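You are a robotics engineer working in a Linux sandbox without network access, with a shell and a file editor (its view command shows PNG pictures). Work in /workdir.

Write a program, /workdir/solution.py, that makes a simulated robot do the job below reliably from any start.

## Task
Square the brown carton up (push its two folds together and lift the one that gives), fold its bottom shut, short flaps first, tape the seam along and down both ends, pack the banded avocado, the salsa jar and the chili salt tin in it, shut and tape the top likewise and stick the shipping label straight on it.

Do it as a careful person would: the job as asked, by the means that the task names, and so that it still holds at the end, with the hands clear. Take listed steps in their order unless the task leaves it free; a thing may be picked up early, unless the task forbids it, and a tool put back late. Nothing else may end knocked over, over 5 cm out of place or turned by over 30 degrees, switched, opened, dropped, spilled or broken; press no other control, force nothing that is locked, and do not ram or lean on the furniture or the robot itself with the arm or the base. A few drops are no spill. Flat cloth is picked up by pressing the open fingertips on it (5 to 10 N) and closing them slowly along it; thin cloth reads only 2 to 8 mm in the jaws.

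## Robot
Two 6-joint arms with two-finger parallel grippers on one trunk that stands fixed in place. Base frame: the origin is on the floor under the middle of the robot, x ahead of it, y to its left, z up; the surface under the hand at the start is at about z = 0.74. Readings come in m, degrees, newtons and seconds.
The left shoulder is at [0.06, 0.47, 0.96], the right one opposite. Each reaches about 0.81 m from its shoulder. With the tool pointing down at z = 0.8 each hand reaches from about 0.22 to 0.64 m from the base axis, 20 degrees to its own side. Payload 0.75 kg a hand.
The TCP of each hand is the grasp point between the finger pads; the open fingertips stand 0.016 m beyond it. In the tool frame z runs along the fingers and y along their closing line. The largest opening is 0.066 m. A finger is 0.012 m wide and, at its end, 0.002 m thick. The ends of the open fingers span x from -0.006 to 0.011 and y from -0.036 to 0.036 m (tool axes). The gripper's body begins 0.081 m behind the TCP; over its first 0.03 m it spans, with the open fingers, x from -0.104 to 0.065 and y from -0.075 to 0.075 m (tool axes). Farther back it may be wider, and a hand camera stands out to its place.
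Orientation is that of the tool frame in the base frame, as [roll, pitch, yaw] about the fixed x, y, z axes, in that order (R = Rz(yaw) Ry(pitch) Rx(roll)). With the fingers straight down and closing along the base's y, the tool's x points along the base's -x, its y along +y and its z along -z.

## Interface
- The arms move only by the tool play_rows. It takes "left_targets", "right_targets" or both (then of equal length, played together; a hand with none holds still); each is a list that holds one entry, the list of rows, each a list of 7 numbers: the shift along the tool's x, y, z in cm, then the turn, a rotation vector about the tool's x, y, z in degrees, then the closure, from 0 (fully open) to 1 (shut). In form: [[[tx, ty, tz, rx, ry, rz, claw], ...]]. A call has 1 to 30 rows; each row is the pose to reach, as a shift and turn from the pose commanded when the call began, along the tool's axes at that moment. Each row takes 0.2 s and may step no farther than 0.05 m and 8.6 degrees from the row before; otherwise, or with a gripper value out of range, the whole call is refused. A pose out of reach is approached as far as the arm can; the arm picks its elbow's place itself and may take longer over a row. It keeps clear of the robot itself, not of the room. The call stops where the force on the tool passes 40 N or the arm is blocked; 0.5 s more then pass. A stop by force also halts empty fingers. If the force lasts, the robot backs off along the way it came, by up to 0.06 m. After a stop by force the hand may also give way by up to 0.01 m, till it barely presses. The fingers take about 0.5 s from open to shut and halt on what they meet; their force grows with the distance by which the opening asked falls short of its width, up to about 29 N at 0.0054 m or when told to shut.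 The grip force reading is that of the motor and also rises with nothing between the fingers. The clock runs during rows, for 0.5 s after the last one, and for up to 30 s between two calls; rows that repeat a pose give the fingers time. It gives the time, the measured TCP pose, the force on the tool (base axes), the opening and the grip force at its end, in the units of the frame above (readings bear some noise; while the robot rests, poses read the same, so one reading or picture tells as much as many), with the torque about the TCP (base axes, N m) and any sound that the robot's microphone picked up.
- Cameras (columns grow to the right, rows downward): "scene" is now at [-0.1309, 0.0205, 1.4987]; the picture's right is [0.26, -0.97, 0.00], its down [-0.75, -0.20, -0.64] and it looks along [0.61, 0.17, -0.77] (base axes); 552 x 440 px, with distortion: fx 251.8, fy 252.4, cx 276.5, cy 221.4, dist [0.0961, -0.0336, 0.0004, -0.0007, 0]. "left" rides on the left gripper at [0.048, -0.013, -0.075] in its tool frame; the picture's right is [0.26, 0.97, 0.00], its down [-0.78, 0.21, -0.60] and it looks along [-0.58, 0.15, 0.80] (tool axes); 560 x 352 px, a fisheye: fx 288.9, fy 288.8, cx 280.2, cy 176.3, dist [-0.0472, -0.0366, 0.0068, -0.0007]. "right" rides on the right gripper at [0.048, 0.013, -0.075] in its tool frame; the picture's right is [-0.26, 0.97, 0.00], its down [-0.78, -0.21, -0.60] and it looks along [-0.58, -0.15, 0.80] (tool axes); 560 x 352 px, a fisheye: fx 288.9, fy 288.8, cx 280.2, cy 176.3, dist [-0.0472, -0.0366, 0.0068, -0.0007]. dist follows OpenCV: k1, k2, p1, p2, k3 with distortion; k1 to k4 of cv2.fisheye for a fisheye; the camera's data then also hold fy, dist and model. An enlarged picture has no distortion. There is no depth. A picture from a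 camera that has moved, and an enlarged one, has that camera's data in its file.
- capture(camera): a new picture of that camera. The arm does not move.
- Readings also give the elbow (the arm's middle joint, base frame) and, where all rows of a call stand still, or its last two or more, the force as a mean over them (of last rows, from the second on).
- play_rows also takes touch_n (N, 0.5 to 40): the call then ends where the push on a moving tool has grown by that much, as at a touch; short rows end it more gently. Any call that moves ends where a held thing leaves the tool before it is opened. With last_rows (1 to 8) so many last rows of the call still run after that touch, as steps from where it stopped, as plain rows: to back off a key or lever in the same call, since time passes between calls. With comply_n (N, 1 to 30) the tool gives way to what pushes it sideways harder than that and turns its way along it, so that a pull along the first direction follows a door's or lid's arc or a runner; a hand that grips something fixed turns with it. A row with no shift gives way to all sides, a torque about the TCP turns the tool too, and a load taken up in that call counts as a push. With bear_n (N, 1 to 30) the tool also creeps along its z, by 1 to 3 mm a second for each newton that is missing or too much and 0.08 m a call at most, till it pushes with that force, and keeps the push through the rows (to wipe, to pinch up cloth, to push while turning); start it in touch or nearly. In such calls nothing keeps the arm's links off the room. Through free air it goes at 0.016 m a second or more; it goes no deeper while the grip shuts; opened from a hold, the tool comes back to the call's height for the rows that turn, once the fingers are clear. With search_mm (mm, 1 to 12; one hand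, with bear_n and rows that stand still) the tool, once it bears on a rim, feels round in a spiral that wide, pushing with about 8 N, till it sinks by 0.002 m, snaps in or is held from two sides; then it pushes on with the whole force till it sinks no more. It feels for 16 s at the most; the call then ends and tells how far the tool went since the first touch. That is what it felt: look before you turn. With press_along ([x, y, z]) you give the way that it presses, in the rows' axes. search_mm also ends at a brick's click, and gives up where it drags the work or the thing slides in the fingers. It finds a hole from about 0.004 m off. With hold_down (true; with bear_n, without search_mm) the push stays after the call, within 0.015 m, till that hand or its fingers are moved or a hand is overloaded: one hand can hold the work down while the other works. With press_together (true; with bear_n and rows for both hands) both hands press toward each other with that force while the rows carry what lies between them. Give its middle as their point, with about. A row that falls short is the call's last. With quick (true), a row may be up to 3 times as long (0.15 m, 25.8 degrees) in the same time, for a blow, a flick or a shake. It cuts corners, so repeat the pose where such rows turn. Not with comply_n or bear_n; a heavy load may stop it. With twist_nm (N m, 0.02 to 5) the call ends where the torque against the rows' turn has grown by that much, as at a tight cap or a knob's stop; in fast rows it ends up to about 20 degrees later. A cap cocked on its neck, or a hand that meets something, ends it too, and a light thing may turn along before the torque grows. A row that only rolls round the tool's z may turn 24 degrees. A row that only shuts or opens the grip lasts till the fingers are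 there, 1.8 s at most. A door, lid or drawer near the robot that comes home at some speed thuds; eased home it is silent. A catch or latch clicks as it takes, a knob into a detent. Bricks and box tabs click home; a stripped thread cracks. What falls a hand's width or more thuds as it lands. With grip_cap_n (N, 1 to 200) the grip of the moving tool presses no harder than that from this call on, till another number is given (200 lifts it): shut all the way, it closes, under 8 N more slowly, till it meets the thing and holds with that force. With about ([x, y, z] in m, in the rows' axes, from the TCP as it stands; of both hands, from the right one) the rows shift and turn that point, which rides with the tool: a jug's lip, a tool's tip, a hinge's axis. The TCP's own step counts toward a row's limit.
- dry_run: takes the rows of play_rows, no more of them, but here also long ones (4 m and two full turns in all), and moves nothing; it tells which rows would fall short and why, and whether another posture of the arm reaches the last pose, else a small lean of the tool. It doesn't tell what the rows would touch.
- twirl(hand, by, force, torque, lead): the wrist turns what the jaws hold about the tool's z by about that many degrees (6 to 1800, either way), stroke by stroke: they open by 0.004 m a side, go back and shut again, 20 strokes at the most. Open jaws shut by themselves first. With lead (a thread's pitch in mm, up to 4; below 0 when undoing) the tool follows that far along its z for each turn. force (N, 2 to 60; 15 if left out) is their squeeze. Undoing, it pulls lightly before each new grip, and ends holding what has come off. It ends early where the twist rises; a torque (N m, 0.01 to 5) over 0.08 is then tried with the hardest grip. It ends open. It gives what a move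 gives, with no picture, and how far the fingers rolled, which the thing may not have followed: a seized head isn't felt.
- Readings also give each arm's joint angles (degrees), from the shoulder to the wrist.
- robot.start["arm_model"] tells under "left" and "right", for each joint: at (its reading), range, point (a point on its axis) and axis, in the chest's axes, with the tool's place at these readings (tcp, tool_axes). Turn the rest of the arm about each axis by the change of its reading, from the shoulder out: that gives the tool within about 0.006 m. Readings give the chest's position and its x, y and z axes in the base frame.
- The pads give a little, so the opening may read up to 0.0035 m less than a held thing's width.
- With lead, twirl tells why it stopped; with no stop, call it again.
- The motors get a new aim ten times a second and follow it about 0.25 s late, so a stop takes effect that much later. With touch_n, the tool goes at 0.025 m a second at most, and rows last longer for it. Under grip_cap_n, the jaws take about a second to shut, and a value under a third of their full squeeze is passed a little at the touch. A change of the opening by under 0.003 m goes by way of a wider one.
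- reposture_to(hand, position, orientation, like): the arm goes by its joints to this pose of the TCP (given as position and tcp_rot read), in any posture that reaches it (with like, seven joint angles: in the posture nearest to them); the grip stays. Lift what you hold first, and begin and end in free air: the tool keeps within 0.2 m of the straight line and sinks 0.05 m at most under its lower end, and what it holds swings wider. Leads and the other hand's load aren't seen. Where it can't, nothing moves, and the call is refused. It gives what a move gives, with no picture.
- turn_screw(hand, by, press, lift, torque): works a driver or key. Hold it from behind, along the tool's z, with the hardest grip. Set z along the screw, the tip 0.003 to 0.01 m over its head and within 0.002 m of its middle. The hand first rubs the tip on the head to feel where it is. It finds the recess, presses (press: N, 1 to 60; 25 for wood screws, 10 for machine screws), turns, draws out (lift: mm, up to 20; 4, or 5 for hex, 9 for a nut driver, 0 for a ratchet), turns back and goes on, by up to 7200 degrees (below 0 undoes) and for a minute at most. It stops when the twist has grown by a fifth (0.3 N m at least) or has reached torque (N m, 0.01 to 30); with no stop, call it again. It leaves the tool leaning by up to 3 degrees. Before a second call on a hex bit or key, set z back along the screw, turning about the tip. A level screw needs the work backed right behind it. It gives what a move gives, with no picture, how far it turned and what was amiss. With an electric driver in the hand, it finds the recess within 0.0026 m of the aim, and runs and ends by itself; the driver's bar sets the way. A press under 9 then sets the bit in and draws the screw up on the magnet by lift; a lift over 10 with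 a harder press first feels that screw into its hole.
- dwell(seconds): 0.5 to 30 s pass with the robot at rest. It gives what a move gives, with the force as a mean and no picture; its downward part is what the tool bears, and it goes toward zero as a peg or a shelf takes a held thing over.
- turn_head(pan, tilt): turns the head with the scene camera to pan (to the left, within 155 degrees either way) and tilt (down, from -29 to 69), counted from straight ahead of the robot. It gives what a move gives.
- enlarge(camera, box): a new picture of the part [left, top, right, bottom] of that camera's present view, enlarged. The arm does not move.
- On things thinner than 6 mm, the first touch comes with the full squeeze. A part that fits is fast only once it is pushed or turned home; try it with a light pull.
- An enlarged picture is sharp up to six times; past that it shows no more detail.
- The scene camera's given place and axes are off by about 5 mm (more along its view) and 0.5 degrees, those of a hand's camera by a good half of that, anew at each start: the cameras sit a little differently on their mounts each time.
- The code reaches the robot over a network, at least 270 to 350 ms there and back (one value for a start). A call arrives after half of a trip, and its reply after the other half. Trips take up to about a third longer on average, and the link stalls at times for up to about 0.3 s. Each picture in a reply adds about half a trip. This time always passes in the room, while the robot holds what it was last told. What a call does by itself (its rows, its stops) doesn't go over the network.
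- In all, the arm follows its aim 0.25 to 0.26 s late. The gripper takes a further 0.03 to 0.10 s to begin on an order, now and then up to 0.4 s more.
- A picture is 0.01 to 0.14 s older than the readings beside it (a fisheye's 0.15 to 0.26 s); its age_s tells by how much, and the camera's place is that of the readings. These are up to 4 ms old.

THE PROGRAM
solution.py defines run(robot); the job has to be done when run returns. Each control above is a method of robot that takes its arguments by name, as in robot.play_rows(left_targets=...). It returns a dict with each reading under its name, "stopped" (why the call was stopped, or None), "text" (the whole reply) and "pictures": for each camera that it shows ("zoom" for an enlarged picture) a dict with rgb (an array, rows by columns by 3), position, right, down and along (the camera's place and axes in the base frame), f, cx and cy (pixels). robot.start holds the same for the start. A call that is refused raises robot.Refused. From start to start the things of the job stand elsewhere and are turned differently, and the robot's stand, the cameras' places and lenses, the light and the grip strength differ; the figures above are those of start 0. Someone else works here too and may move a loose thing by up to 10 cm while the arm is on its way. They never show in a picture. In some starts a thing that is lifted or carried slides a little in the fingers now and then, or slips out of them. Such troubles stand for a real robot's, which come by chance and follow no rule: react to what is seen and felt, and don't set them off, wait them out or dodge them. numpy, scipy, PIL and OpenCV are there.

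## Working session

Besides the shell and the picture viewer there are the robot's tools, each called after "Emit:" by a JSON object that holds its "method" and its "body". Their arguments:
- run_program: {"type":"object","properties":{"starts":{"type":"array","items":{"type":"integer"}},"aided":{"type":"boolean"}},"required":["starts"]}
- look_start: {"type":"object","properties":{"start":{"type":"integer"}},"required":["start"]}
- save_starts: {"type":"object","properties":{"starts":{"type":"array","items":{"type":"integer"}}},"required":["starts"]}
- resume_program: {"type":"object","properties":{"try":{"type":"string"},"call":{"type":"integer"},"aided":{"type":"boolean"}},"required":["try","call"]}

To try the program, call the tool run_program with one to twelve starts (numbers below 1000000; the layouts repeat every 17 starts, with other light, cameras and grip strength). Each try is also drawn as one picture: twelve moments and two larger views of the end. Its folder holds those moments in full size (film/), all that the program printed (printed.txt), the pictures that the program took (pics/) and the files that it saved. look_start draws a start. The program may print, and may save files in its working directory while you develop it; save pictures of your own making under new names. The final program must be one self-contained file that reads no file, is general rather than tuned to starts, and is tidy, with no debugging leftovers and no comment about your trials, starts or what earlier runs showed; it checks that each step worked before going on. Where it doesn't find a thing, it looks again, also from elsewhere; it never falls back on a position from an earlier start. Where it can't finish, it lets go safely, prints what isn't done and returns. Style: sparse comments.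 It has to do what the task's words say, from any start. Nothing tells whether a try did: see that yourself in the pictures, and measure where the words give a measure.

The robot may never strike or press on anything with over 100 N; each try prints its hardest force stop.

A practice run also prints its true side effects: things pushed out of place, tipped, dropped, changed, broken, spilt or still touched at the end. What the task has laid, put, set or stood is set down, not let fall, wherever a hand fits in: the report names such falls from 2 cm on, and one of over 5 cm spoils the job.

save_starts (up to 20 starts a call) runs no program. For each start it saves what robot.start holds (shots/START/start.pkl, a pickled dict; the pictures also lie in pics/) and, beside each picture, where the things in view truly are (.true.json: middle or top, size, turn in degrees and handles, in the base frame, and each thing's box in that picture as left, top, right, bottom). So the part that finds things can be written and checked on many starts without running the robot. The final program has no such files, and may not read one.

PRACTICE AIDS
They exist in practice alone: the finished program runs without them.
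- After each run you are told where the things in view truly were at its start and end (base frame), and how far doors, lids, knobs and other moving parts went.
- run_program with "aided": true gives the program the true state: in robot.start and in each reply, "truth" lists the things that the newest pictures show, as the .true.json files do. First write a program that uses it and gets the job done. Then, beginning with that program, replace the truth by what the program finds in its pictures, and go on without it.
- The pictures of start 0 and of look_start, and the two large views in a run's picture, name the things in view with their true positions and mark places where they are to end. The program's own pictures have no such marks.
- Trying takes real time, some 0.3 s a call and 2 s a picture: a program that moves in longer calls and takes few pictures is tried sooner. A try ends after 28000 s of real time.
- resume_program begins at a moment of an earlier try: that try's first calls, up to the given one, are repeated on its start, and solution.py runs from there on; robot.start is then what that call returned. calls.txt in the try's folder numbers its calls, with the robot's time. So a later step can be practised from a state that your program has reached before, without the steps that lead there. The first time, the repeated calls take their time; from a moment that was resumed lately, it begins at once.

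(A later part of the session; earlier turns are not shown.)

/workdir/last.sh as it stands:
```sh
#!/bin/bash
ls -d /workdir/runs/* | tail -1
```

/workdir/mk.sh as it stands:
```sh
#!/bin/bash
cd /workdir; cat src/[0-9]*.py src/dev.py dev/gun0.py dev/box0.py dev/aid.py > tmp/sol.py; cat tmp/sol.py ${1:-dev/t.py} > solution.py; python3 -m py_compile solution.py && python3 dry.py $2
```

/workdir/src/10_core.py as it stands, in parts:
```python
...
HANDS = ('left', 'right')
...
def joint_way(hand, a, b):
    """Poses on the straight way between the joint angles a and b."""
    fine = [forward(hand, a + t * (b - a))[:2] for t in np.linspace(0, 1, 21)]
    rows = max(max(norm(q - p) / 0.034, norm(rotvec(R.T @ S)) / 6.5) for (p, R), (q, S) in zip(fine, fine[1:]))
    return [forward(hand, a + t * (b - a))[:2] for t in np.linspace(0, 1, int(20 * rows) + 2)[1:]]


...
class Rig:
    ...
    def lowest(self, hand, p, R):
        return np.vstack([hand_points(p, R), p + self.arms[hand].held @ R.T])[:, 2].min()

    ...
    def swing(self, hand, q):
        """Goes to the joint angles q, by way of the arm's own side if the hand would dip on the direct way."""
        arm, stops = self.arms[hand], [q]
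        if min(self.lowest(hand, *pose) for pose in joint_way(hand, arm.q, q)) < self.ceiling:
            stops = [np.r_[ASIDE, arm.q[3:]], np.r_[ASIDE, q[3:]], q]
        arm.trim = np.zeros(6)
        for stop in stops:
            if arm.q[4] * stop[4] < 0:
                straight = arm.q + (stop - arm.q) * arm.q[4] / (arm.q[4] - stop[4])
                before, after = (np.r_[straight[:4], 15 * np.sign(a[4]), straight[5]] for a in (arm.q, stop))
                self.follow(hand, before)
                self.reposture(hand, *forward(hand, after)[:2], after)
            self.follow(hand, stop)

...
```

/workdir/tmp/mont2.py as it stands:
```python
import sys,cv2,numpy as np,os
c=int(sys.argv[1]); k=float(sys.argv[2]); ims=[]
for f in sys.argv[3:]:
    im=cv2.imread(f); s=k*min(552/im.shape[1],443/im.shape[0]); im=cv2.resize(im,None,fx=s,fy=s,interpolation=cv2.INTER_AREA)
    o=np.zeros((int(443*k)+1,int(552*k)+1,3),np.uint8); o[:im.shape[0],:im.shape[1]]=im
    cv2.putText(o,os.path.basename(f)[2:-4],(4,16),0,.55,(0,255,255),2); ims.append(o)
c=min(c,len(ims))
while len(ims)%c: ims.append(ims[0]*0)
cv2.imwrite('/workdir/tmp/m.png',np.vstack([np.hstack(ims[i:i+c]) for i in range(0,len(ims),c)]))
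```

```bash
cd /workdir; cat src/60_flaps.py src/65_tape.py src/70_flip.py src/75_goods.py
```

```text
# ---------------------------------------------------------------- the flaps

UNDERSIDE = vec(0.012, 0, -0.004)


def start_short_flap(rig, carton, name):
    """A finger's sloping back presses on the edge and draws the flap in, which also squares the walls."""
    R = tool(heading(-carton.hinge(name)[1]), 38, -90 if name == 'far' else 90)
    beyond = -carton.hinge(name)[1] * 0.019 - Z * 0.009

    def pose(angle, over=0, force=0):
        return at_tip(carton.on_flap(name, angle, FLAP)[0] + beyond + Z * over, R, 0, -Z * force)

    rig.enter('right', [pose(0, 0.02), pose(45)])
    rig.settle('right')
    rig.move(right=[pose(0, 0.003)] + [pose(a, 0, 6) for a in range(5, 46, 10)], step=0.008)
    rig.move(right=[pose(30, 0.004), pose(15, 0.015)], step=0.01)
    rig.rise('right')


def short_flap_pose(carton, hand, angle, off=0, force=0):
    """The left hand's shut fingers on the near flap, or the right hand's far finger on the far one."""
    if hand == 'left':
        point, normal = carton.on_flap('near', angle, np.interp(angle, (30, 100), (0.046, 0.038)), off + 0.002)
        return at_tip(point, tool(carton.yaw, 47), 0, -normal * force)
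    point, normal = carton.on_flap('far', angle, np.interp(angle, (30, 90), (0.046, 0.052)), off + 0.002)
    point = point - carton.u * JAWS / 2 - carton.n * np.interp(angle, (55, 95), (0, 0.03))
    return at_tip(point, tool(carton.yaw + 90, 3, 180), JAWS, -normal * force)


def fold_short_flaps(rig, carton):
    """Each hand folds one flap and takes the other's push; then the right hand's open fingers hold both down."""
    first = dict(left=carton.flaps['near'], right=carton.flaps['far'])
    for h in HANDS:
        rig.enter(h, [short_flap_pose(carton, h, first[h], 0.012), short_flap_pose(carton, h, 100)])
    rig.settle(*HANDS)
    rig.move(**{h: [short_flap_pose(carton, h, max(first[h], a * gain), 0, min(5, a / 18)) for a in range(0, 101, 10)]
                for h, gain in zip(HANDS, (1.12, 1))}, step=0.008)
    rig.move(right=at_tip(carton.at(0, -0.03, -0.011), rig.goal('right')[1], JAWS, -Z * 4), step=0.004)
    rig.move(left=[short_flap_pose(carton, 'left', 85, 0.01), short_flap_pose(carton, 'left', 20, 0.025)], step=0.01)
    rig.rise('left')


def edge_pose(carton, hand, angle, over=0, force=0):
    """The finger's underside lies on a long flap's edge and pins the carton down while it drags the flap in."""
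    point = carton.on_flap(hand, angle, FLAP)[0] + Z * over
    along, swerve = (-0.04, 25) if hand == 'left' else (0, 0)
    R = tool(heading(carton.hinge(hand)[1]) + swerve, np.interp(angle, (60, 90), (62, 57)))
    contact = UNDERSIDE + Z * np.interp(angle, (55, 90), (0, 0.026))
    return point + carton.u * along - R @ contact, R, 0, -Z * force


def fold_long_flap(rig, carton, hand, to):
    first = carton.flaps[hand]
    rig.enter(hand, [edge_pose(carton, hand, first, 0.02)] + [edge_pose(carton, hand, a) for a in (0, 45, 90)])
    rig.settle(hand)
    rig.move(**{hand: [edge_pose(carton, hand, a, 0, 6) for a in np.linspace(first, to, 7)]}, step=0.007)


def leave_long_flap(rig, carton, hand):
    rig.move(**{hand: [edge_pose(carton, hand, a, 0.004) for a in (75, 60, 45)] + [edge_pose(carton, hand, 40, 0.02)]},
             step=0.008)
    rig.rise(hand)
    carton.flaps[hand] = 45


def fold_first_long_flap(rig, carton):
    """The right hand keeps the short flaps down meanwhile, or the long one would jam on their edges."""
    fold_long_flap(rig, carton, 'left', 65)
    rig.rise('right')
    rig.move(left=[edge_pose(carton, 'left', a, 0, 8) for a in (78, 90)], step=0.007)
    leave_long_flap(rig, carton, 'left')
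    carton.flaps.update(near=86, far=86)


def slide_carton(rig, carton, place, yaw):
    """Takes the standing carton by its right long flap and draws it to a place."""
    point = carton.on_flap('right', carton.flaps['right'], 0.035, -CARD / 2)[0]
    goal = vec(*place[:2], carton.centre[2])
    grasp = at_tip(point, tool(carton.yaw, 10))
    way = carried(grasp, [(carton.centre, rz(carton.yaw)), (goal, rz(yaw))])
    rig.enter('right', [(grasp[0] + Z * 0.05, grasp[1], 0.04)] + way)
    rig.move(right=way[0], step=0.012)
    if pinch(rig, 'right') > 0.001:
        rig.move(right=way[1], step=0.01, swing=2)
        rig.settle('right')
        carton.centre, carton.yaw = goal, yaw
    rig.move(right=(None, None, 0.03), rows=4)
    rig.rise('right')


def hold_flaps_shut(rig, carton):
    R = tool(carton.yaw - 20, 45)
    rig.enter('left', [at_tip(carton.at(-0.06, 0, 0.065), R, JAWS), at_tip(carton.at(-0.06), R)])
    rig.settle('left')
    rig.move(left=at_tip(carton.at(-0.06, 0, 0.007), R, JAWS, -Z * 15), step=0.006)


# ---------------------------------------------------------------- the tape gun

GRIP, ROLLER, ROLLER_RADIUS = vec(-0.056, -0.0175, 0), vec(0.1415, -0.0505, 0), 0.012
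GUN_BODY = np.vstack([lattice((-153, -33), (-28, -6), (-18, 18)), lattice((-20, 88), (-47, 62), (-29, 29)),
                      lattice((130, 153), (-62, -25), (-29, 29))])
GUN_HEIGHT = TABLE + 0.029


class Gun:
    """The gun in the right hand; its x runs from the handle to the roller, its z along the roll's axis."""

    def __init__(self, rig):
        self.rig = rig
        self.seat(tool(0, 50, 180).T, tool(0, 50, 180).T @ -GRIP)

    def seat(self, axes, origin):
        """Takes the gun's axes and origin in the tool frame."""
        self.axes, self.origin, self.roller = axes, origin, origin + axes @ ROLLER

    def carry(self):
        arm = self.rig.arms['right']
        arm.load, arm.lever = (0.3, self.origin + self.axes @ X * 0.02), self.roller
        arm.held = self.origin + GUN_BODY @ self.axes.T

    def pose(self, roller, travel, lean, push=None):
        """The hand's pose with the roller at a place and the handle leaning back from the upright."""
        R = np.c_[-Z, -travel, np.cross(Z, travel)] @ rz(-lean) @ self.axes.T
        return roller - R @ self.roller, R, 0, push


def take_gun(rig, centre, yaw):
    gun, p, R = Gun(rig), centre + rz(yaw) @ GRIP, rz(yaw) @ tool(0, 36, 180)
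    rig.enter('right', [(p - R[:, 2] * 0.07, R, JAWS), (p, R)])
    rig.settle('right')
    rig.move(right=(p, R), step=0.01)
    rig.move(right=(None, None, 0), rows=5)
    rig.move(right=(), rows=2)
    gun.carry()
    rig.move(right=(p + Z * 0.06, rz(yaw) @ gun.axes.T), step=0.01)
    return gun


def put_gun_down(rig, gun, centre, yaw):
    p, R = centre - rz(yaw) @ gun.axes.T @ gun.origin, rz(yaw) @ tool(0, 38, 180)
    rig.enter('right', [(p + Z * 0.07, rz(yaw) @ gun.axes.T), (p, R)])
    rig.move(right=(p + Z * 0.02, R), step=0.008)
    arm = rig.arms['right']
    arm.load, arm.lever, arm.held = (0, np.zeros(3)), TIP, np.zeros((0, 3))
    rig.move(right=(p, R, None, -Z), step=0.004)
    rig.move(right=(None, None, JAWS), rows=4)
    rig.shift('right', -R[:, 2] * 0.07)
    rig.rise('right')


def tape_pose(gun, carton, along, up, lean, onward=0, down=0):
    """The roller's axis by along and up from the middle of the shut top, pushed toward the near end and down."""
    return gun.pose(carton.at(along, 0, CARD + up), -carton.u, lean, -carton.u * onward - Z * down)


def tape_way(gun, carton):
    r, F = ROLLER_RADIUS, 8
    wall = END + r
    stages = ([(wall + 0.025, 0.04, 15), (wall + 0.025, -0.055, 15)],
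              [(wall, -0.055, 15, F)],
              [(wall, -0.004, 15, F), (wall - 0.002, r + 0.002, 15, 2), (END - 0.008, r + 0.003, 12)],
              [(END - 0.01, r, 12, 0, F), (-0.01, r, 0, 1, F)],
              [(0.03 - END, r, -35, 0, F)],
              [(0.012 - END, r, -55, 0, F), (-END, r, -60, 0, 4), (-wall, 0.008, -66, 0, 1),
               (-wall - 0.003, -0.009, -66, 0, 1)],
              [(-wall, -0.007, -66, -F, 1), (-wall, -0.056, -66, -F, 1)],
              [(-wall, -0.06, -38, -F, 1)],
              [(-wall - 0.035, -0.06, -38), (-wall - 0.035, 0.04, -30)])
    return [[tape_pose(gun, carton, *step) for step in stage] for stage in stages]


def steady_pose(carton, over=0, force=0):
    return at_tip(carton.at(0.005, 0.04, CARD + over), tool(carton.yaw - 62, 60, -90), 0, -Z * force)


# ---------------------------------------------------------------- turning the carton

def resting_height(angle, foot=HALF_DEPTH + FLAP):
    """Height of the walls' middle when the carton leans by angle from standing on an end that is foot below."""
    return TABLE + foot * cos(angle) + HALF_WIDTH * sin(angle)


def carried(grasp, frames):
    """The hand's poses while the thing that it holds goes through the frames (origin, axes)."""
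    (p, R), (c0, M0) = grasp[:2], frames[0]
    return [(c + M @ M0.T @ (p - c0), M @ M0.T @ R) for c, M in frames]


def pinch(rig, hand):
    rig.move(**{hand: (None, None, 0)}, rows=5)
    rig.move(**{hand: ()}, rows=2)
    return rig.gap(hand)


def lay_way(carton, place):
    start = carton.at(0, 0, -HALF_DEPTH)
    grasp = at_tip(carton.at(END - 0.025, -WIDTH / 2 - 0.0015) * vec(1, 1, 0) + Z * (TABLE + 0.022),
                   tool(carton.yaw + 180, 57))
    frames = [(start, rz(carton.yaw))]
    for angle, part in ((4, 0), (12, 0.3), (25, 0.6), (45, 0.85), (60, 1), (75, 1), (90, 1)):
        c = (start + (place - start) * part) * vec(1, 1, 0) + Z * (resting_height(angle) + 0.012)
        frames.append((c, rz(carton.yaw + (-90 - carton.yaw) * part) @ turn(-X * angle)))
    return carried(grasp, frames)


def lay_on_side(rig, carton, place):
    """Takes the upturned carton by the end of a long flap on which it stands, and lays it down, mouth to the robot."""
    way = lay_way(carton, place)
    p, R = way[0]
    rig.enter('left', [steady_pose(carton, 0.02)])
    rig.move(left=steady_pose(carton, 0, 12), step=0.006)
    rig.enter('right', [(p + carton.u * 0.045, R, 0.024)] + way)
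    rig.settle('right')
    rig.move(right=(p, R, None, -carton.u * 3), step=0.006)
    gap = pinch(rig, 'right')
    rig.park('left')
    return way, gap


def stand_way(centre, yaw, place, foot):
    """For the carton on its side: takes the upper flap that points to the robot and swings it upright."""
    u, v = rz(yaw)[:, 0], rz(yaw)[:, 1]
    hinge, way = centre - v * HALF_DEPTH + Z * (HALF_WIDTH - 0.002), []
    for angle in range(0, 91, 15):
        part, swing = min(1, angle / 30), rz((WORK_YAW - yaw) * max(0, angle - 30) / 60)
        c = (centre + (place - centre) * part) * vec(1, 1, 0) + Z * (resting_height(90 - angle, foot) + 0.02 * part)
        R = tool(yaw + 90, 66 * (1 - angle / 90), -90)
        way.append(at_tip(c + swing @ (turn(-u * angle) @ (hinge - centre) - R[:, 2] * 0.025), swing @ R)[:2])
    return way


def stand_up(rig, centre, yaw, place, foot):
    way = stand_way(centre, yaw, place, foot)
    p, R = way[0]
    rig.enter('right', [(p - rz(yaw)[:, 1] * 0.065 - Z * 0.004, R, JAWS)] + way)
    rig.move(right=(p - Z * 0.004,))
    rig.move(right=(p, R, 0), rows=5)
    rig.move(right=(), rows=2)
    rig.move(right=way[1:])
    rig.shift('right', -Z * 0.017, step=0.004)
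    rig.move(right=(None, None, 0.03), rows=4)
    rig.shift('right', Z * 0.06)


# ---------------------------------------------------------------- the goods

# rest: height of the thing's place over its floor; down: from there to the fingertips; slot: along, across, azimuth, tilt.
Grasp = namedtuple('Grasp', 'rest down width force mass slot')
GRASPS = {'tin': Grasp(0.032, 0.009, 0.048, 15, 0.06, (0.033, 0.029, 65, 25)),
          'avocado': Grasp(0.027, 0.002, 0.054, 9, 0.13, (-0.033, 0.029, 115, 25)),
          'jar': Grasp(0.066, 0.01, 0.044, 18, 0.15, (0.022, -0.032, -65, 15))}


def standing_ways(scene, name, place, yaw, tilt):
    """Ways down to a good at place on which the hand stays clear of the rest, each with its clearance in mm."""
    tip, blocks = place - Z * GRASPS[name].down, scene.obstacles(name)
    for azimuth in (yaw, yaw + 180) if name == 'avocado' else range(0, 360, 20):
        R = tool(azimuth, tilt)
        way = [at_tip(tip + Z * up, R)[:2] for up in (0.07, 0.035, 0)]
        room = 1000 * clearance(np.vstack([hand_points(*pose) for pose in way]), blocks)
        if room > 3:
            yield room, way


def best_carry(scene, hand, name, tilt, targets, height):
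    """The best way down to the good, up to height and on to one of the targets' ways, as (rating, pick, put)."""
    good, best = scene.things[name], (0, None, None)
    targets = [(room, put) for room, put in targets if ease(hand, put) > 4]
    for room, pick in standing_ways(scene, name, good.place, good.yaw, tilt) if targets else ():
        for space, put in targets if ease(hand, pick) > 4 else ():
            over = [within_reach(hand, vec(*p[:2], height), R) for p, R in (pick[0], put[0])]
            rating = min(room, space, ease(hand, pick[::-1] + over + put), 15) \
                - norm(rotvec(pick[0][1].T @ put[0][1])) / 100
            best = max(best, (rating, pick + over[:1], over[1:] + put), key=lambda option: option[0])
    return best


def packing_way(carton, name):
    """The hand enters in the middle between the short flaps and goes sideways only once it is past their edges."""
    grasp = GRASPS[name]
    along, across, azimuth, tilt = grasp.slot
    middle = FLAP * (sin(carton.flaps['near']) - sin(carton.flaps['far'])) / 2
    entry = carton.at(middle + 0.1 * sin(tilt) * cos(azimuth), across)
    slot = carton.at(along, across) * vec(1, 1, 0) + Z * (TABLE + max(0.008 + grasp.rest - grasp.down, 0.036))
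    R = tool(carton.yaw + azimuth, tilt)
    return [at_tip(tip, R)[:2] for tip in (entry + Z * 0.03, entry - Z * 0.016, slot)]


def plan_packing(scene, name):
    height = scene.carton.centre[2] + FLAP + 0.035 + GRASPS[name].rest
    return best_carry(scene, 'right', name, GRASPS[name].slot[3], [(15, packing_way(scene.carton, name))], height)


def plan_relay(scene, name):
    """The left hand's way with the good to a free spot from which the right hand can pack it."""
    good, tray, blocks = scene.things[name], scene.things['tray'].block(), scene.obstacles(name, 'tray')[:-1]
    front = (tray.centre - np.abs(tray.axes) @ tray.half)[0] + 0.035
    spots = lattice((1000 * front, 480), (-80, 160), (1000 * TRAY_FLOOR,) * 2)[::2]
    for spot in sorted(spots, key=lambda spot: norm(spot[:2] - vec(0.33, 0.03))):
        if rim_distance(tray, spot) < good.radius * 0.7 + 0.012 or clearance(spot, blocks) < good.radius + 0.012:
            continue
        place = vec(*spot[:2], scene.floor(spot) + GRASPS[name].rest)
        for yaw in (90, 70, 110, 50, 30) if name == 'avocado' else (0,):
            trial = copy.copy(scene)
            trial.things = {**scene.things, name: copy.copy(good)}
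            trial.things[name].place, trial.things[name].yaw = place, yaw
            for tilt in (25, 40, 52) if plan_packing(trial, name)[0] > 7 else ():
                plan = best_carry(scene, 'left', name, tilt, standing_ways(scene, name, place + Z * 0.001, yaw, tilt),
                                  TABLE + 0.1 + GRASPS[name].rest)
                if plan[0] > 5:
                    return plan, place
    raise Failed(f'there is no way to bring the {name} to the carton')


def rim_distance(tray, spot):
    return abs((np.abs((spot - tray.centre) @ tray.axes) - tray.half)[:2].max() + 0.005)


def pick_up(scene, hand, name, pick, put):
    """Tells whether the good has arrived over the place for it."""
    rig, grasp = scene.rig, GRASPS[name]
    rig.enter(hand, [(*pick[-1], JAWS)] + pick[:-1] + pick[-1:] + put)
    if scene.moved(name):
        return False
    rig.move(**{hand: pick[1]})
    rig.settle(hand)
    rig.move(**{hand: pick[2]}, step=0.007)
    rig.move(**{hand: (None, None, 0)}, rows=3, grip_cap_n=grasp.force)
    rig.move(**{hand: ()}, rows=5)
    rig.arms[hand].load = (grasp.mass, TIP)
    if rig.holds(hand, grasp.width) and rig.move(**{hand: pick[1]}, step=0.008) \
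            and rig.move(**{hand: pick[-1:] + put[:1]}, step=0.02, swing=5) and rig.holds(hand, grasp.width):
        return True
    if rig.holds(hand, grasp.width):
        rig.move(**{hand: pick[-1:] + pick[:-1]}, step=0.012)
    let_go(rig, hand, JAWS, [(rig.goal(hand)[0] + Z * 0.06,)])
    return False


def lower(rig, hand, put):
    """Tells whether the hand got all the way down."""
    rig.move(**{hand: put[:2]}, step=0.012)
    rig.settle(hand)
    return rig.move(**{hand: put[2:]}, step=0.006) and rig.lag(hand)[2] > -0.008


def let_go(rig, hand, gap, way):
    rig.arms[hand].load = (0, np.zeros(3))
    rig.move(**{hand: (None, None, gap)}, rows=4)
    rig.move(**{hand: way}, step=0.012, grip_cap_n=200)
    rig.rise(hand)


def relay(scene, name):
    (_, pick, put), place = plan_relay(scene, name)
    if pick_up(scene, 'left', name, pick, put):
        lower(scene.rig, 'left', put)
        let_go(scene.rig, 'left', JAWS, put[-2:0:-1])
        scene.things[name].place = place
    scene.rig.park('left')


def lower_into_carton(scene, name, top):
    rig = scene.rig
    for attempt in range(3):
        put = packing_way(scene.measure(), name)
        put.insert(0, (vec(*put[0][0][:2], top), put[0][1]))
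        if lower(rig, 'right', put) or attempt == 2:
            break
        rig.move(right=put[-2::-1], step=0.012)
    let_go(rig, 'right', min(JAWS, GRASPS[name].width + 0.012), put[-2::-1])


def pack(scene, name):
    for _ in range(6):
        scene.find(name)
        rating, pick, put = plan_packing(scene, name)
        if rating < 4:
            relay(scene, name)
        elif pick_up(scene, 'right', name, pick, put):
            lower_into_carton(scene, name, put[0][0][2])
            scene.things[name].place = None
            return
        else:
            scene.rig.park('right')
    raise Failed(f'the {name} could not be packed')
```

```bash
cd /workdir; cat src/dev.py dev/aid.py dev/gun0.py dev/box0.py dev/t.py dry.py show.sh
```

```text
# ================= development only
import pickle, os, copy
np.set_printoptions(precision=4,suppress=True,linewidth=170)
LOG=open('log.txt','w') if os.environ.get('OFFLINE') is None else None
def fm(v,n=0,k=1): return '('+','.join('%.*f'%(n,x*k) for x in v)+')'
def mm(v): return fm(v,0,1000)
def log(*a): print(*a,file=LOG,flush=True)
DRY=False; TRUTH={}; SNAP=[]; MEM={}; NCALL=[0]
_call=Rig.call
def call(self,name,**args):
    r=_call(self,name,**args); NCALL[0]+=1
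    if 'truth' in r:
        [TRUTH.pop(k) for k in list(TRUTH) if 'carton' in k]; TRUTH.update({t['name']:t for t in r['truth']})
    t=[l[:220] for l in r['text'].split('\n') if l.strip() and not l.startswith(('left_','right_','time','chest','head','right joints','left joints')) and 'truth' not in l and not l.startswith('stops so far')]
    if t and name not in('enlarge','capture'): log('   #%d'%NCALL[0],*t[:3])
    if 'left_position' in r: pickle.dump((name,args,{k:v for k,v in r.items() if k not in('pictures',)},{h:(a.q,a.aim,a.drag,a.trim,a.push,a.offset) for h,a in self.arms.items()}),open('hist.pkl','ab'))
    return r
Rig.call=call
def mark(name,rig,eye,*more):
    "state for resuming after the call just made"
    st={k:v for k,v in rig.__dict__.items() if k!='robot'}; st['reply']={k:v for k,v in rig.reply.items() if k!='pictures'}; st['arms']={h:dict(a.__dict__) for h,a in rig.arms.items()}
    pickle.dump((st,eye.correction,eye.whole,[{k:v for k,v in m.__dict__.items() if k not in('rig','eye')} for m in more],NCALL[0],dict(TRUTH)),open('mark_%s.pkl'%name,'wb'))
    log('MARK',name,'call',NCALL[0],'t',rig.reply['time_s'])
def resume(robot,run,name):
    st,corr,whole,more,n,T=pickle.load(open('/workdir/runs/%s/mark_%s.pkl'%(run,name),'rb'))
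    rig=Rig.__new__(Rig); A={h:Arm(h) for h in HANDS}
    for h in HANDS: A[h].__dict__.update(st['arms'][h])
    rig.robot=robot; rig.ceiling=.84; rig.__dict__.update(st); rig.arms=A; eye=Eye.__new__(Eye); eye.rig=rig; eye.correction=corr; eye.whole=whole; NCALL[0]=n
    f='/workdir/runs/030_%s/D.pkl'%run.split('_')[1]
    if os.path.exists(f): TRUTH.update({k:v for k,v in pickle.load(open(f,'rb'))[1].items() if 'carton' not in k})
    TRUTH.update(T)
    return rig,eye,more
def tr(n): return TRUTH.get(n)
def angles():
    s=''
    for n,t in TRUTH.items():
        if n=='brown carton': s='C%s y%.0f t%.0f'%(mm(t['centre']),t['yaw'],t['tilt'])+s
        elif n.endswith('wall'):
            if 'w=' not in s: s+=' w=%.0f'%(180-t['now'] if 'back' in n else t['now'])
        elif n.endswith('flap') and abs(t['now'])>1.5: s+=' %s%s=%.0f'%(n.split()[2][0].replace('b','k'),n.split()[3][0],t['now'])
    return s
def brief(rig,tag='',hands=HANDS):
    log(tag,*[h[0]+mm(rig.tip(h))+'e'+mm(rig.pose(h)[0]-rig.goal(h)[0])+'F'+fm(rig.force(h)) for h in hands],angles())
def away(rig):
    rig.call('turn_head',pan=-100,tilt=-25); rig.call('capture',camera='scene')
def shot(eye,name,p,r=0.15):
    v=eye.look(np.array(p,float),r); cv2.imwrite('s_%s.png'%name,(255*(v.rgb[...,::-1]/255)**.75).astype(np.uint8)); return v
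def handshot(rig,h,name):
    p=rig.call('capture',camera=h)['pictures'][h]; cv2.imwrite('s_%s.png'%name,p['rgb'][...,::-1]); return p
def begin(robot):
    rig=Rig(robot)
    for h in HANDS: rig.reposture(h,*PARK[h])
    eye=Eye(rig); calibrate(rig,eye); log([a.offset.round(1) for a in rig.arms.values()],eye.correction); eye.look(vec(.42,-.12,.76),.5); mark('cal',rig,eye); return rig,eye
def guntrue(R0):
    t=tr('red tape gun'); c=vec(*t['centre']); h=vec(*t['handles'][0])-c
    def f(v):
        R=turn(v)@R0
        return np.r_[(R@vec(-0.093,-0.0175,0)-h)*1000,np.degrees(np.arccos(min(1,R[2,2])))-t['tilt'],v*.05]
    return c,turn(least_squares(f,np.zeros(3)).x)@R0
TN={'tray':'goods tray','avocado':'banded avocado','jar':'salsa jar','tin':'chili salt tin','label':'shipping label','tape gun':'red tape gun','flat carton':'brown carton'}
def smark(name,sc,**extra):
    mark(name,sc.rig,sc.eye); pickle.dump((sc.wood,{n:(t.place,t.yaw,t.height) for n,t in sc.things.items()},sc.carton and sc.carton.__dict__,extra),open('scene_%s.pkl'%name,'wb'))
def sresume(robot,run,name):
    rig,eye,_=resume(robot,run,name); f='/workdir/runs/%s/scene_%s.pkl'%(run,name)
    if not os.path.exists(f): sc=Scene(rig,eye); sc.survey(); return sc,rig,eye
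    sc=Scene.__new__(Scene); sc.rig,sc.eye,sc.things,sc.carton=rig,eye,known_things(),None
    sc.wood,T,C,extra=pickle.load(open(f,'rb')); MEM.update(extra)
    for n,t in sc.things.items(): t.place,t.yaw,t.height=T[n]
    if C: sc.carton=Carton(0,0,0); sc.carton.__dict__.update(C)
    return sc,rig,eye
def klog(k):
    l,r=tr('brown carton left wall'),tr('brown carton right wall'); e=''
    if l and r and not DRY:
        l,r=vec(*l['centre']),vec(*r['centre']); e='err%s y%+.1f'%(mm((k.block().centre*0+k.centre-(rz(k.yaw)@turn(X*90*k.lying))[:,2]*.051-(l+r)/2)[:2]),wrap(k.yaw-heading(r-l),180))
    log('  carton',mm(k.centre),'y%.1f s%.1f'%(k.yaw,k.skew),fm(list(k.flaps.values())),'%.2f'%k.score,e,'|',angles().partition(' t')[2][2:])
_measure=Scene.measure
def measure(self,*a,**k): c=_measure(self,*a,**k); klog(c); return c
Scene.measure=measure
def glog(tag,n,k=None):
    t=tr(TN[n]); log('  ',tag,n,'none' if not t else (mm(vec(*t['centre']) if k is None else (vec(*t['centre'])-k.centre*vec(1,1,0))@rz(k.yaw)),'y%.0f t%.0f'%(t['yaw'],t['tilt'])))
def gunlog(rig,gun,tag,k=None):
    p,R=rig.pose('right'); RG=R@gun.axes; x=(); f=(lambda P:mm(P)) if k is None else (lambda P:mm((P-k.centre-Z*CARD)@np.c_[k.u,k.n,Z]))
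    if tr('red tape gun') and not DRY:
        c,Rt=guntrue(RG); x=('true',f(c+Rt@ROLLER),'dR',fm(rotvec(RG.T@Rt)),'grip',mm(Rt.T@(p-c)))
    log(tag,'goal',f(rig.goal('right')[0]+rig.goal('right')[1]@gun.roller),'est',f(p+R@gun.roller),*x,'F',fm(rig.force('right')),'g%.1f'%(rig.gap('right')*1000),angles())
def gunfix(rig,gun):
    if DRY: return
    p,R=rig.pose('right'); c,Rt=guntrue(R@gun.axes); gun.seat(R.T@Rt,R.T@(c-p)); gun.carry(); log('   hold',fm(gun.axes.T[:,2],2),'beta %.0f'%np.degrees(np.arcsin(gun.axes.T[0,2])))
def savegun(gun,n='G'): pickle.dump((gun.axes,gun.origin),open(n+'.pkl','wb'))
def loadgun(rig,run,n='G'): g=Gun(rig); g.seat(*pickle.load(open('/workdir/runs/%s/%s.pkl'%(run,n),'rb'))); return g
def boxtrue(rig,eye,p):
    eye.look(vec(*p),.3)
    W=[tr('brown carton %s wall'%n) for n in('left','right','back')]
    log('  truth',*[(n[13:],t['centre'],t.get('pivot'),t.get('axis'),t.get('now')) for n,t in TRUTH.items() if n.startswith('brown carton') and 'pivot' in t and ('bottom' in n)])
def carry(rig,frames,B0,squeeze=6,**kw):
    c0,R0=B0; way={}
    for h,s in zip(HANDS,(1,-1)):
        p,R=rig.goal(h); way[h]=[(c+Rb@R0.T@(p-c0),Rb@R0.T@R,None,Rb[:,0]*s*squeeze) for c,Rb in frames]
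    return rig.move(**way,**kw)
def clampway(h,frames,point,floor=.82,angles=(0,15,30,45,60,75,90),verbose=0):
    s=1 if h=='left' else -1; c0,R0=frames[0]; u=R0[:,0]; out=[]
    for a in angles:
      for tilt in (50,60,70,80):
        for roll in (0,180):
            R=turn(u*a)@tool(heading(u*s),tilt,roll); g=at_tip(point,R)
            way=[(g[0]-s*u*.03+Z*.05,R)]+[(c+M@R0.T@(g[0]-c0),M@R0.T@R) for c,M in frames]
            low=min(hand_points(*w)[:len(HAND_BODY),2].min() for w in way)-floor
            q,m=posture(h,way); out.append((min(m,low*1000+5),m,low,a,tilt,roll,way))
    out.sort(key=lambda o:-o[0])
    if verbose: [print(h,fm(o[:2]),'%.3f'%o[2],o[3:6]) for o in out[:6]]
    return out[0][-1]
def truebox():
    "centre, axes (u,v,n) from the truth"
    g=lambda n:vec(*tr('brown carton '+n)['centre'])
    l,r=g('left wall'),g('right wall'); c=(l+r)/2; u=unit(r-l)
    v=unit(g('left wall')-vec(*tr('brown carton left bottom flap')['pivot'])) if tr('brown carton left bottom flap') else None
    return c,u,v
def tb(tag):
    try: c,u,v=truebox(); log('   ',tag,'c',mm(c),'u',fm(u,2),'v',fm(v,2),angles())
    except Exception as e: log('   ',tag,'no truth',e,angles())
def run(robot):
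    sc,rig,eye=sresume(robot,'064_start0','packed'); k=sc.carton
    slide_carton(rig,k,WORK,-30); sc.measure()
    fold_short_flaps(rig,k); shot(eye,'1',k.at(0,0,.03),.17); brief(rig,'short')
    fold_first_long_flap(rig,k); sc.measure()
    fold_long_flap(rig,k,'right',90); leave_long_flap(rig,k,'right'); rig.park('right'); sc.measure(); shot(eye,'2',k.centre,.15); smark('long',sc)
    hold_flaps_shut(rig,k); shot(eye,'3',k.centre,.17); brief(rig,'held'); smark('held',sc)
    g=sc.find('tape gun'); log(mm(g.place),g.yaw); gun=take_gun(rig,g.place,g.yaw); W=tape_way(gun,k)
    rig.enter('right',W[0][:1]+[]) if 0 else None
    log('tape ease',ease('right',sum(W,[])),*['%.0f'%(1000*clearance(np.vstack([np.vstack([hand_points(*w[:2]),w[0]+rig.arms['right'].held@w[1].T]) for w in S]),[PLATFORM,TABLE_TOP])) for S in W])
    smark('gun',sc); away(rig)
"kinematic dry run of solution.py: ideal arms, truth frozen"
import os,sys,shutil; shutil.rmtree('/tmp/dry',ignore_errors=True); os.makedirs('/tmp/dry'); src=open('/workdir/solution.py').read(); os.chdir('/tmp/dry')
exec(compile(src,'/workdir/solution.py','exec'))
class Robot:
    class Refused(Exception): pass
def fake(self,name,**a):
    r=dict(self.reply); r.update(stopped=None,text=''); r.pop('truth',None); NCALL[0]+=1
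    for h in HANDS:
        arm=self.arms[h]; T=a.get(h+'_targets')
        if T:
            last=np.zeros(7)
            for t in np.array(T[0]):
                if norm(t[:3]-last[:3])>5 or norm(rotvec(turn(last[3:6]).T@turn(t[3:6])))>8.6: log('!! STEP',h,NCALL[0],t-last)
                last=t
            if not in_range(arm.q): log('!! RANGE',h,NCALL[0],arm.q)
        if T or a.get('hand')==h:
            q=arm.q-arm.offset; p,R,_=forward(h,q)
            r[h+'_position']=p; r[h+'_tcp_rot']=Rotation.from_matrix(R).as_euler('xyz',degrees=True); r[h+'_joint angles']=np.insert(q,2,0); r[h+'_finger_gap']=arm.jaws
    self.reply=r
    if name in('enlarge','capture'):
        d=dict(rgb=np.zeros((20,20,3),np.uint8),f=1,cx=0,cy=0,right=X,down=Y,along=Z,position=Z*2); return dict(r,pictures={k:d for k in('zoom','scene','left','right')})
    return r
_enter=Rig.enter
def enter(self,h,way):
    W=[self.raised(h,*way[0][:2])]+way; q,m=posture(h,W,self.arms[h].q); st=max(stretch(h,*w[:2]) for w in way)
    log('!!' if m<8 or st>.59 else '  ','enter',h,'margin %.0f stretch %.3f'%(m,st),'q',fm(q) if q is not None else None)
    if m<8:
        for w in W: q=inverse(h,*w[:2],q); log('!!     %.3f'%stretch(h,*w[:2]),fm(q) if q is not None else None)
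    return _enter(self,h,way)
Rig.enter=enter
def look_for(self,name,near,reach):
    t=self.things[name]
    if t.place is None: T=tr(TN[name]); t.yaw=T['yaw']+90*(name=='label'); t.place=vec(*T['centre'][:2],t.height)+rz(t.yaw)[:,0]*{'avocado':-.0055,'flat carton':.07}.get(name,0)
    return True
Scene.look_for=look_for; Carton.fit=lambda *a:None; wood_tone=lambda v:np.zeros(3); Rig.holds=lambda *a,**k:True
DRY=True; Rig.call=fake; Rig.feel=lambda *a,**k:True
try: run(Robot())
except Failed as e: print('FAILED',e)
finally: print(*[l for l in open('log.txt') if '!!' in l or len(sys.argv)>1][:40],'calls',NCALL[0])
#!/bin/bash
# show.sh [cols] [scale] : log + montage of s_*.png of newest run
rm -f tmp/m.png
d=$(./last.sh); echo $d; cat $d/log.txt | cut -c1-${W:-230} | tail -${N:-60}; tail -5 $d/printed.txt | cut -c1-300
ls $d/s_*.png >/dev/null 2>&1 && python3 tmp/mont2.py ${1:-3} ${2:-0.8} $(ls -tr $d/s_*.png | sort)
```

```bash
cd /workdir; python3 - <<'E'
s=open('dry.py').read()
s=s.replace("r[h+'_finger_gap']=arm.jaws","r[h+'_finger_gap']=max(arm.jaws,.003)")
open('dry.py','w').write(s)
E
./mk.sh dev/t.py v
```

```text
   enter right margin 47 stretch 0.435 q (33,9,97,-8,66,50)
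   carton (410,-170,843) y-30.0 s-0.4 (30,-7,2,-0) 0.62  |  w=90 rt=32 ft=-5 kb=90
    enter left margin 17 stretch 0.557 q (77,36,67,-44,50,68)
    enter right margin 19 stretch 0.492 q (33,24,76,1,78,153)
 short l(312,-113,949)e(0,-0,0)F(1,1,-0) r(395,-196,832)e(0,0,0)F(6,0,4) C(455,-124,792) y-14 t90 w=90 rt=32 ft=-5 kb=90
    enter left margin 17 stretch 0.554 q (46,42,64,-114,-47,95)
   carton (410,-170,843) y-30.0 s-0.4 (86,45,86,-0) 0.62  |  w=90 rt=32 ft=-5 kb=90
    enter right margin 36 stretch 0.298 q (22,-7,139,-79,-34,56)
   carton (410,-170,843) y-30.0 s-0.4 (86,45,86,45) 0.62  |  w=90 rt=32 ft=-5 kb=90
 MARK long call 528 t 898.5
    enter left margin 23 stretch 0.544 q (68,40,59,-20,39,29)
 held l(358,-140,850)e(0,0,0)F(1,1,-0) r(294,-470,1062)e(-0,0,-0)F(6,0,4) C(455,-124,792) y-14 t90 w=90 rt=32 ft=-5 kb=90
 MARK held call 535 t 898.5
 (473,-438,769) -9.44193107767478
    enter right margin 22 stretch 0.245 q (14,-23,140,-27,32,-137)
 tape ease 23.0245619613314 34 34 85 102 102 43 4 30 17
 MARK gun call 542 t 898.5
 calls 544
```

Emit:
{"method": "resume_program", "body": {"try": "064_start0", "call": 482, "aided": true}}

```text
start 0: the program crashed; ended at 956 s after 28 calls; force stops 0; side effects: gk carton left top is still touched; gk carton right top is still touched; picture: runs/065_start0/film.png
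truly, at the start (base frame, m): brown carton middle [0.363, -0.065, 0.742], turned -89.0 degrees; banded avocado middle [0.316, 0.183, 0.772], turned -86.0 degrees; brown carton inside top [0.318, -0.066, 0.813], turned -89.0 degrees; salsa jar middle [0.383, 0.24, 0.778], turned -86.0 degrees; chili salt tin middle [0.388, 0.15, 0.761], turned -86.0 degrees; shipping label middle [0.534, 0.18, 0.815], turned -113.0 degrees; brown carton left wall middle [0.362, -0.035, 0.748], turned to 2.0 degrees (shut 90.0, open 0.0); brown carton left bottom flap middle [0.279, -0.037, 0.748], turned to 0.0 degrees (shut 90.0, open 0.0); brown carton front bottom flap middle [0.276, -0.067, 0.742], turned to 0.0 degrees (shut 90.0, open 0.0); brown carton left top flap middle [0.444, -0.033, 0.748], turned to 0.0 degrees (shut 90.0, open 0.0); brown carton front top flap middle [0.449, -0.063, 0.742], turned to 0.0 degrees (shut 90.0, open 0.0); brown carton back wall middle [0.366, -0.205, 0.751], turned to 178.0 degrees (shut 90.0, open 0.0); brown carton back bottom flap middle [0.279, -0.207, 0.751], turned to 0.0 degrees (shut 90.0, open 0.0); brown carton back top flap middle [0.452, -0.203, 0.751], turned to 0.0 degrees (shut 90.0, open 0.0); goods tray middle [0.352, 0.193, 0.746], turned -86.0 degrees; label feeder middle [0.558, 0.17, 0.777], turned -113.0 degrees
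truly, at the end (base frame, m): brown carton middle [0.442, -0.112, 0.792], turned -29.0 degrees; banded avocado middle [0.411, -0.144, 0.77], turned -88.0 degrees; brown carton inside top [0.407, -0.175, 0.748], turned -29.0 degrees; salsa jar middle [0.399, -0.209, 0.778], turned -173.0 degrees; chili salt tin middle [0.493, -0.176, 0.763], turned -77.0 degrees; shipping label middle [0.534, 0.18, 0.815], turned -113.0 degrees; brown carton back top flap middle [0.374, -0.238, 0.879], turned to 1.4 degrees (shut 90.0, open 0.0); brown carton back wall middle [0.373, -0.239, 0.792], turned to 90.5 degrees (shut 90.0, open 0.0); brown carton left top flap middle [0.349, -0.143, 0.832], turned to 100.8 degrees (shut 90.0, open 0.0); brown carton right top flap middle [0.466, -0.208, 0.833], turned to 99.9 degrees (shut 90.0, open 0.0); brown carton back bottom flap middle [0.391, -0.208, 0.742], turned to 90.0 degrees (shut 90.0, open 0.0); brown carton front top flap middle [0.443, -0.11, 0.879], turned to -4.7 degrees (shut 90.0, open 0.0); brown carton left wall middle [0.318, -0.127, 0.792], turned to 89.5 degrees (shut 90.0, open 0.0); brown carton right wall middle [0.497, -0.225, 0.792], turned to 89.5 degrees (shut 90.0, open 0.0); brown carton left bottom flap middle [0.35, -0.144, 0.745], turned to 89.7 degrees (shut 90.0, open 0.0); brown carton front bottom flap middle [0.424, -0.144, 0.742], turned to 90.0 degrees (shut 90.0, open 0.0)
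truly, parts that move: brown carton left wall turns from 90 (shut) to 0 (open) degrees: 2 at the start, 2 to 89.5 on the way, 89.5 at the end; brown carton left bottom flap turns from 90 (shut) to 0 (open) degrees: 0 at the start, 0 to 89.7 on the way, 89.7 at the end; brown carton front bottom flap turns from 90 (shut) to 0 (open) degrees: 0 at the start, 0 to 90.1 on the way, 90 at the end; brown carton left top flap turns from 90 (shut) to 0 (open) degrees: 0 at the start, 0 to 121.5 on the way, 100.8 at the end; brown carton front top flap turns from 90 (shut) to 0 (open) degrees: 0 at the start, -4.9 to 0 on the way, -4.7 at the end; brown carton back wall turns from 90 (shut) to 0 (open) degrees: 178 at the start, 90.5 to 178 on the way, 90.5 at the end; brown carton back bottom flap turns from 90 (shut) to 0 (open) degrees: 0 at the start, 0 to 90 on the way, 90 at the end; brown carton back top flap turns from 90 (shut) to 0 (open) degrees: 0 at the start, -0.9 to 1.4 on the way, 1.4 at the end
Traceback (most recent call last):
  File "solution.py", line 1407, in run
    fold_first_long_flap(rig,k); sc.measure()
    ~~~~~~~~~~~~~~~~~~~~^^^^^^^
  File "solution.py", line 962, in fold_first_long_flap
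    fold_long_flap(rig, carton, 'left', 65)
    ~~~~~~~~~~~~~~^^^^^^^^^^^^^^^^^^^^^^^^^
  File "solution.py", line 948, in fold_long_flap
    rig.enter(hand, [edge_pose(carton, hand, first, 0.02)] + [edge_pose(carton, hand, a) for a in (0, 45, 90)])
    ~~~~~~~~~^^^^^^^^^^^^^^^^^^^^^^^^^^^^^^^^^^^^^^^^^^^^^^^^^^^^^^^^^^^^^^^^^^^^^^^^^^^^^^^^^^^^^^^^^^^^^^^^^^
  File "solution.py", line 337, in enter
    self.swing(hand, q)
    ~~~~~~~~~~^^^^^^^^^
  File "solution.py", line 319, in swing
    self.reposture(hand, *forward(hand, after)[:2], after)
    ~~~~~~~~~~~~~~^^^^^^^^^^^^^^^^^^^^^^^^^^^^^^^^^^^^^^^^
  File "solution.py", line 296, in reposture
    if self.call('reposture_to', hand=hand, position=arm.command[0].tolist(), orientation=angles.tolist(),
       ~~~~~~~~~^^^^^^^^^^^^^^^^^^^^^^^^^^^^^^^^^^^^^^^^^^^^^^^^^^^^^^^^^^^^^^^^^^^^^^^^^^^^^^^^^^^^^^^^^^
  File "solution.py", line 1293, in call
    r=_call(self,name,**args); NCALL[0]+=1
  File "solution.py", line 246, in call
    reply = getattr(self.robot, name)(**args)
Refused: it found no way there; nothing moved
```

```bash
cd /workdir; W=185 ./show.sh 3 0.8
```

```text
/workdir/runs/065_start0
  carton (412,-171,843) y-30.3 s0.3 (33,-6,1,1) 0.56 err(7,-1) y-0.3 |  rt=32 ft=-5 w=90 kb=90 lb=90 rb=90
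short l(317,-113,947)e(2,2,-2)F(0,-1,-6) r(396,-200,831)e(-1,-2,-1)F(6,5,0) C(442,-112,792) y-29 t90 w=90 lt=101 rt=100 kb=90 ft=-5 lb=90 fb=90 rb=90
           ~~~~~~~~~~~~^^
Refused: it found no way there; nothing moved
```

```bash
cd /workdir; python3 - <<'E'
s=open('src/10_core.py').read()
s=s.replace('''        """Goes to the joint angles q, by way of the arm's own side if the hand would dip on the direct way."""
        arm, stops = self.arms[hand], [q]
        if min(self.lowest(hand, *pose) for pose in joint_way(hand, arm.q, q)) < self.ceiling:
''','''        """Goes to the joint angles q, by way of the arm's own side if the hand would dip or the wrist flips."""
        arm, stops = self.arms[hand], [q]
        if arm.q[4] * q[4] < 0 or min(self.lowest(hand, *pose) for pose in joint_way(hand, arm.q, q)) < self.ceiling:
''')
open('src/10_core.py','w').write(s)
s=open('src/60_flaps.py').read()
s=s.replace("zip(HANDS, (1.12, 1))","zip(HANDS, (1.06, 1))")
open('src/60_flaps.py','w').write(s)
E
./mk.sh dev/t.py
```

```text
calls 552
```

Emit:
{"method": "resume_program", "body": {"try": "064_start0", "call": 482, "aided": true}}

```text
start 0: the program ran to its end; ended at 1087 s after 84 calls; force stops 0; side effects: gk carton back top is still touched; gk carton front top is still touched; gk gun is still touched; picture: runs/066_start0/film.png
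truly, at the start (base frame, m): brown carton middle [0.363, -0.065, 0.742], turned -89.0 degrees; banded avocado middle [0.316, 0.183, 0.772], turned -86.0 degrees; brown carton inside top [0.318, -0.066, 0.813], turned -89.0 degrees; salsa jar middle [0.383, 0.24, 0.778], turned -86.0 degrees; chili salt tin middle [0.388, 0.15, 0.761], turned -86.0 degrees; shipping label middle [0.534, 0.18, 0.815], turned -113.0 degrees; brown carton left wall middle [0.362, -0.035, 0.748], turned to 2.0 degrees (shut 90.0, open 0.0); brown carton left bottom flap middle [0.279, -0.037, 0.748], turned to 0.0 degrees (shut 90.0, open 0.0); brown carton front bottom flap middle [0.276, -0.067, 0.742], turned to 0.0 degrees (shut 90.0, open 0.0); brown carton left top flap middle [0.444, -0.033, 0.748], turned to 0.0 degrees (shut 90.0, open 0.0); brown carton front top flap middle [0.449, -0.063, 0.742], turned to 0.0 degrees (shut 90.0, open 0.0); brown carton back wall middle [0.366, -0.205, 0.751], turned to 178.0 degrees (shut 90.0, open 0.0); brown carton back bottom flap middle [0.279, -0.207, 0.751], turned to 0.0 degrees (shut 90.0, open 0.0); brown carton back top flap middle [0.452, -0.203, 0.751], turned to 0.0 degrees (shut 90.0, open 0.0); goods tray middle [0.352, 0.193, 0.746], turned -86.0 degrees; label feeder middle [0.558, 0.17, 0.777], turned -113.0 degrees
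truly, at the end (base frame, m): brown carton middle [0.429, -0.111, 0.792], turned -31.0 degrees; brown carton inside top [0.392, -0.172, 0.748], turned -31.0 degrees; chili salt tin middle [0.478, -0.177, 0.763], turned -79.0 degrees; shipping label middle [0.534, 0.18, 0.815], turned -113.0 degrees; brown carton left top flap middle [0.336, -0.138, 0.839], turned to 90.0 degrees (shut 90.0, open 0.0); brown carton left wall middle [0.305, -0.12, 0.792], turned to 89.5 degrees (shut 90.0, open 0.0); red tape gun middle [0.462, -0.437, 0.829], turned -10.0 degrees; brown carton front top flap middle [0.411, -0.141, 0.843], turned to 90.3 degrees (shut 90.0, open 0.0); brown carton back top flap middle [0.374, -0.204, 0.843], turned to 90.3 degrees (shut 90.0, open 0.0); brown carton left bottom flap middle [0.336, -0.138, 0.745], turned to 89.7 degrees (shut 90.0, open 0.0); brown carton back wall middle [0.356, -0.234, 0.792], turned to 90.5 degrees (shut 90.0, open 0.0); brown carton right top flap middle [0.449, -0.207, 0.839], turned to 90.0 degrees (shut 90.0, open 0.0); brown carton front bottom flap middle [0.411, -0.141, 0.742], turned to 90.0 degrees (shut 90.0, open 0.0); brown carton right bottom flap middle [0.449, -0.207, 0.745], turned to 89.7 degrees (shut 90.0, open 0.0); brown carton right wall middle [0.48, -0.225, 0.792], turned to 89.5 degrees (shut 90.0, open 0.0); goods tray middle [0.351, 0.193, 0.746], turned -86.0 degrees
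truly, parts that move: brown carton left wall turns from 90 (shut) to 0 (open) degrees: 2 at the start, 2 to 89.5 on the way, 89.5 at the end; brown carton left bottom flap turns from 90 (shut) to 0 (open) degrees: 0 at the start, 0 to 89.7 on the way, 89.7 at the end; brown carton front bottom flap turns from 90 (shut) to 0 (open) degrees: 0 at the start, 0 to 90 on the way, 90 at the end; brown carton left top flap turns from 90 (shut) to 0 (open) degrees: 0 at the start, 0 to 113.8 on the way, 90 at the end; brown carton front top flap turns from 90 (shut) to 0 (open) degrees: 0 at the start, -4.8 to 90.3 on the way, 90.3 at the end; brown carton back wall turns from 90 (shut) to 0 (open) degrees: 178 at the start, 90.5 to 178 on the way, 90.5 at the end; brown carton back bottom flap turns from 90 (shut) to 0 (open) degrees: 0 at the start, 0 to 90 on the way, 90 at the end; brown carton back top flap turns from 90 (shut) to 0 (open) degrees: 0 at the start, -0.8 to 90.3 on the way, 90.3 at the end
```

```bash
cd /workdir; W=185 ./show.sh 3 0.8
```

```text
/workdir/runs/066_start0
  carton (412,-172,843) y-31.1 s-0.5 (31,-6,1,0) 0.57 err(6,-1) y-0.4 |  rt=32 ft=-5 w=90 kb=90 rb=90 lb=90
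short l(314,-114,948)e(-1,-0,-1)F(0,-2,-6) r(392,-199,829)e(-4,-1,-3)F(6,5,-1) C(444,-116,792) y-29 t90 w=90 lt=104 rt=92 kb=90 ft=-5 lb=90 fb=90 rb=90
  carton (410,-160,843) y-31.7 s-0.1 (86,43,86,1) 0.58 err(7,0) y+0.2 |  ft=43 lt=86 rt=86 w=89 kb=90 rb=90 lb=90 fb=90
  carton (399,-174,843) y-31.1 s-2.4 (86,41,86,37) 0.55 err(7,-1) y+0.0 |  ft=41 kt=39 lt=86 rt=86 w=90 fb=90 lb=90 rb=90
MARK long call 540 t 1030.4
held l(343,-143,850)e(-5,-0,-0)F(-2,4,20) r(292,-469,1058)e(-2,1,-4)F(-1,1,-0) C(429,-110,792) y-31 t90 lt=90 w=90 ft=90 kt=90 lb=90 rt=90 fb=90 rb=90
MARK held call 552 t 1059.1
(473,-438,769) -9.94193107767478
tape ease 37.09353512257041 34 34 85 102 93 39 1 30 10
MARK gun call 564 t 1083.9
```

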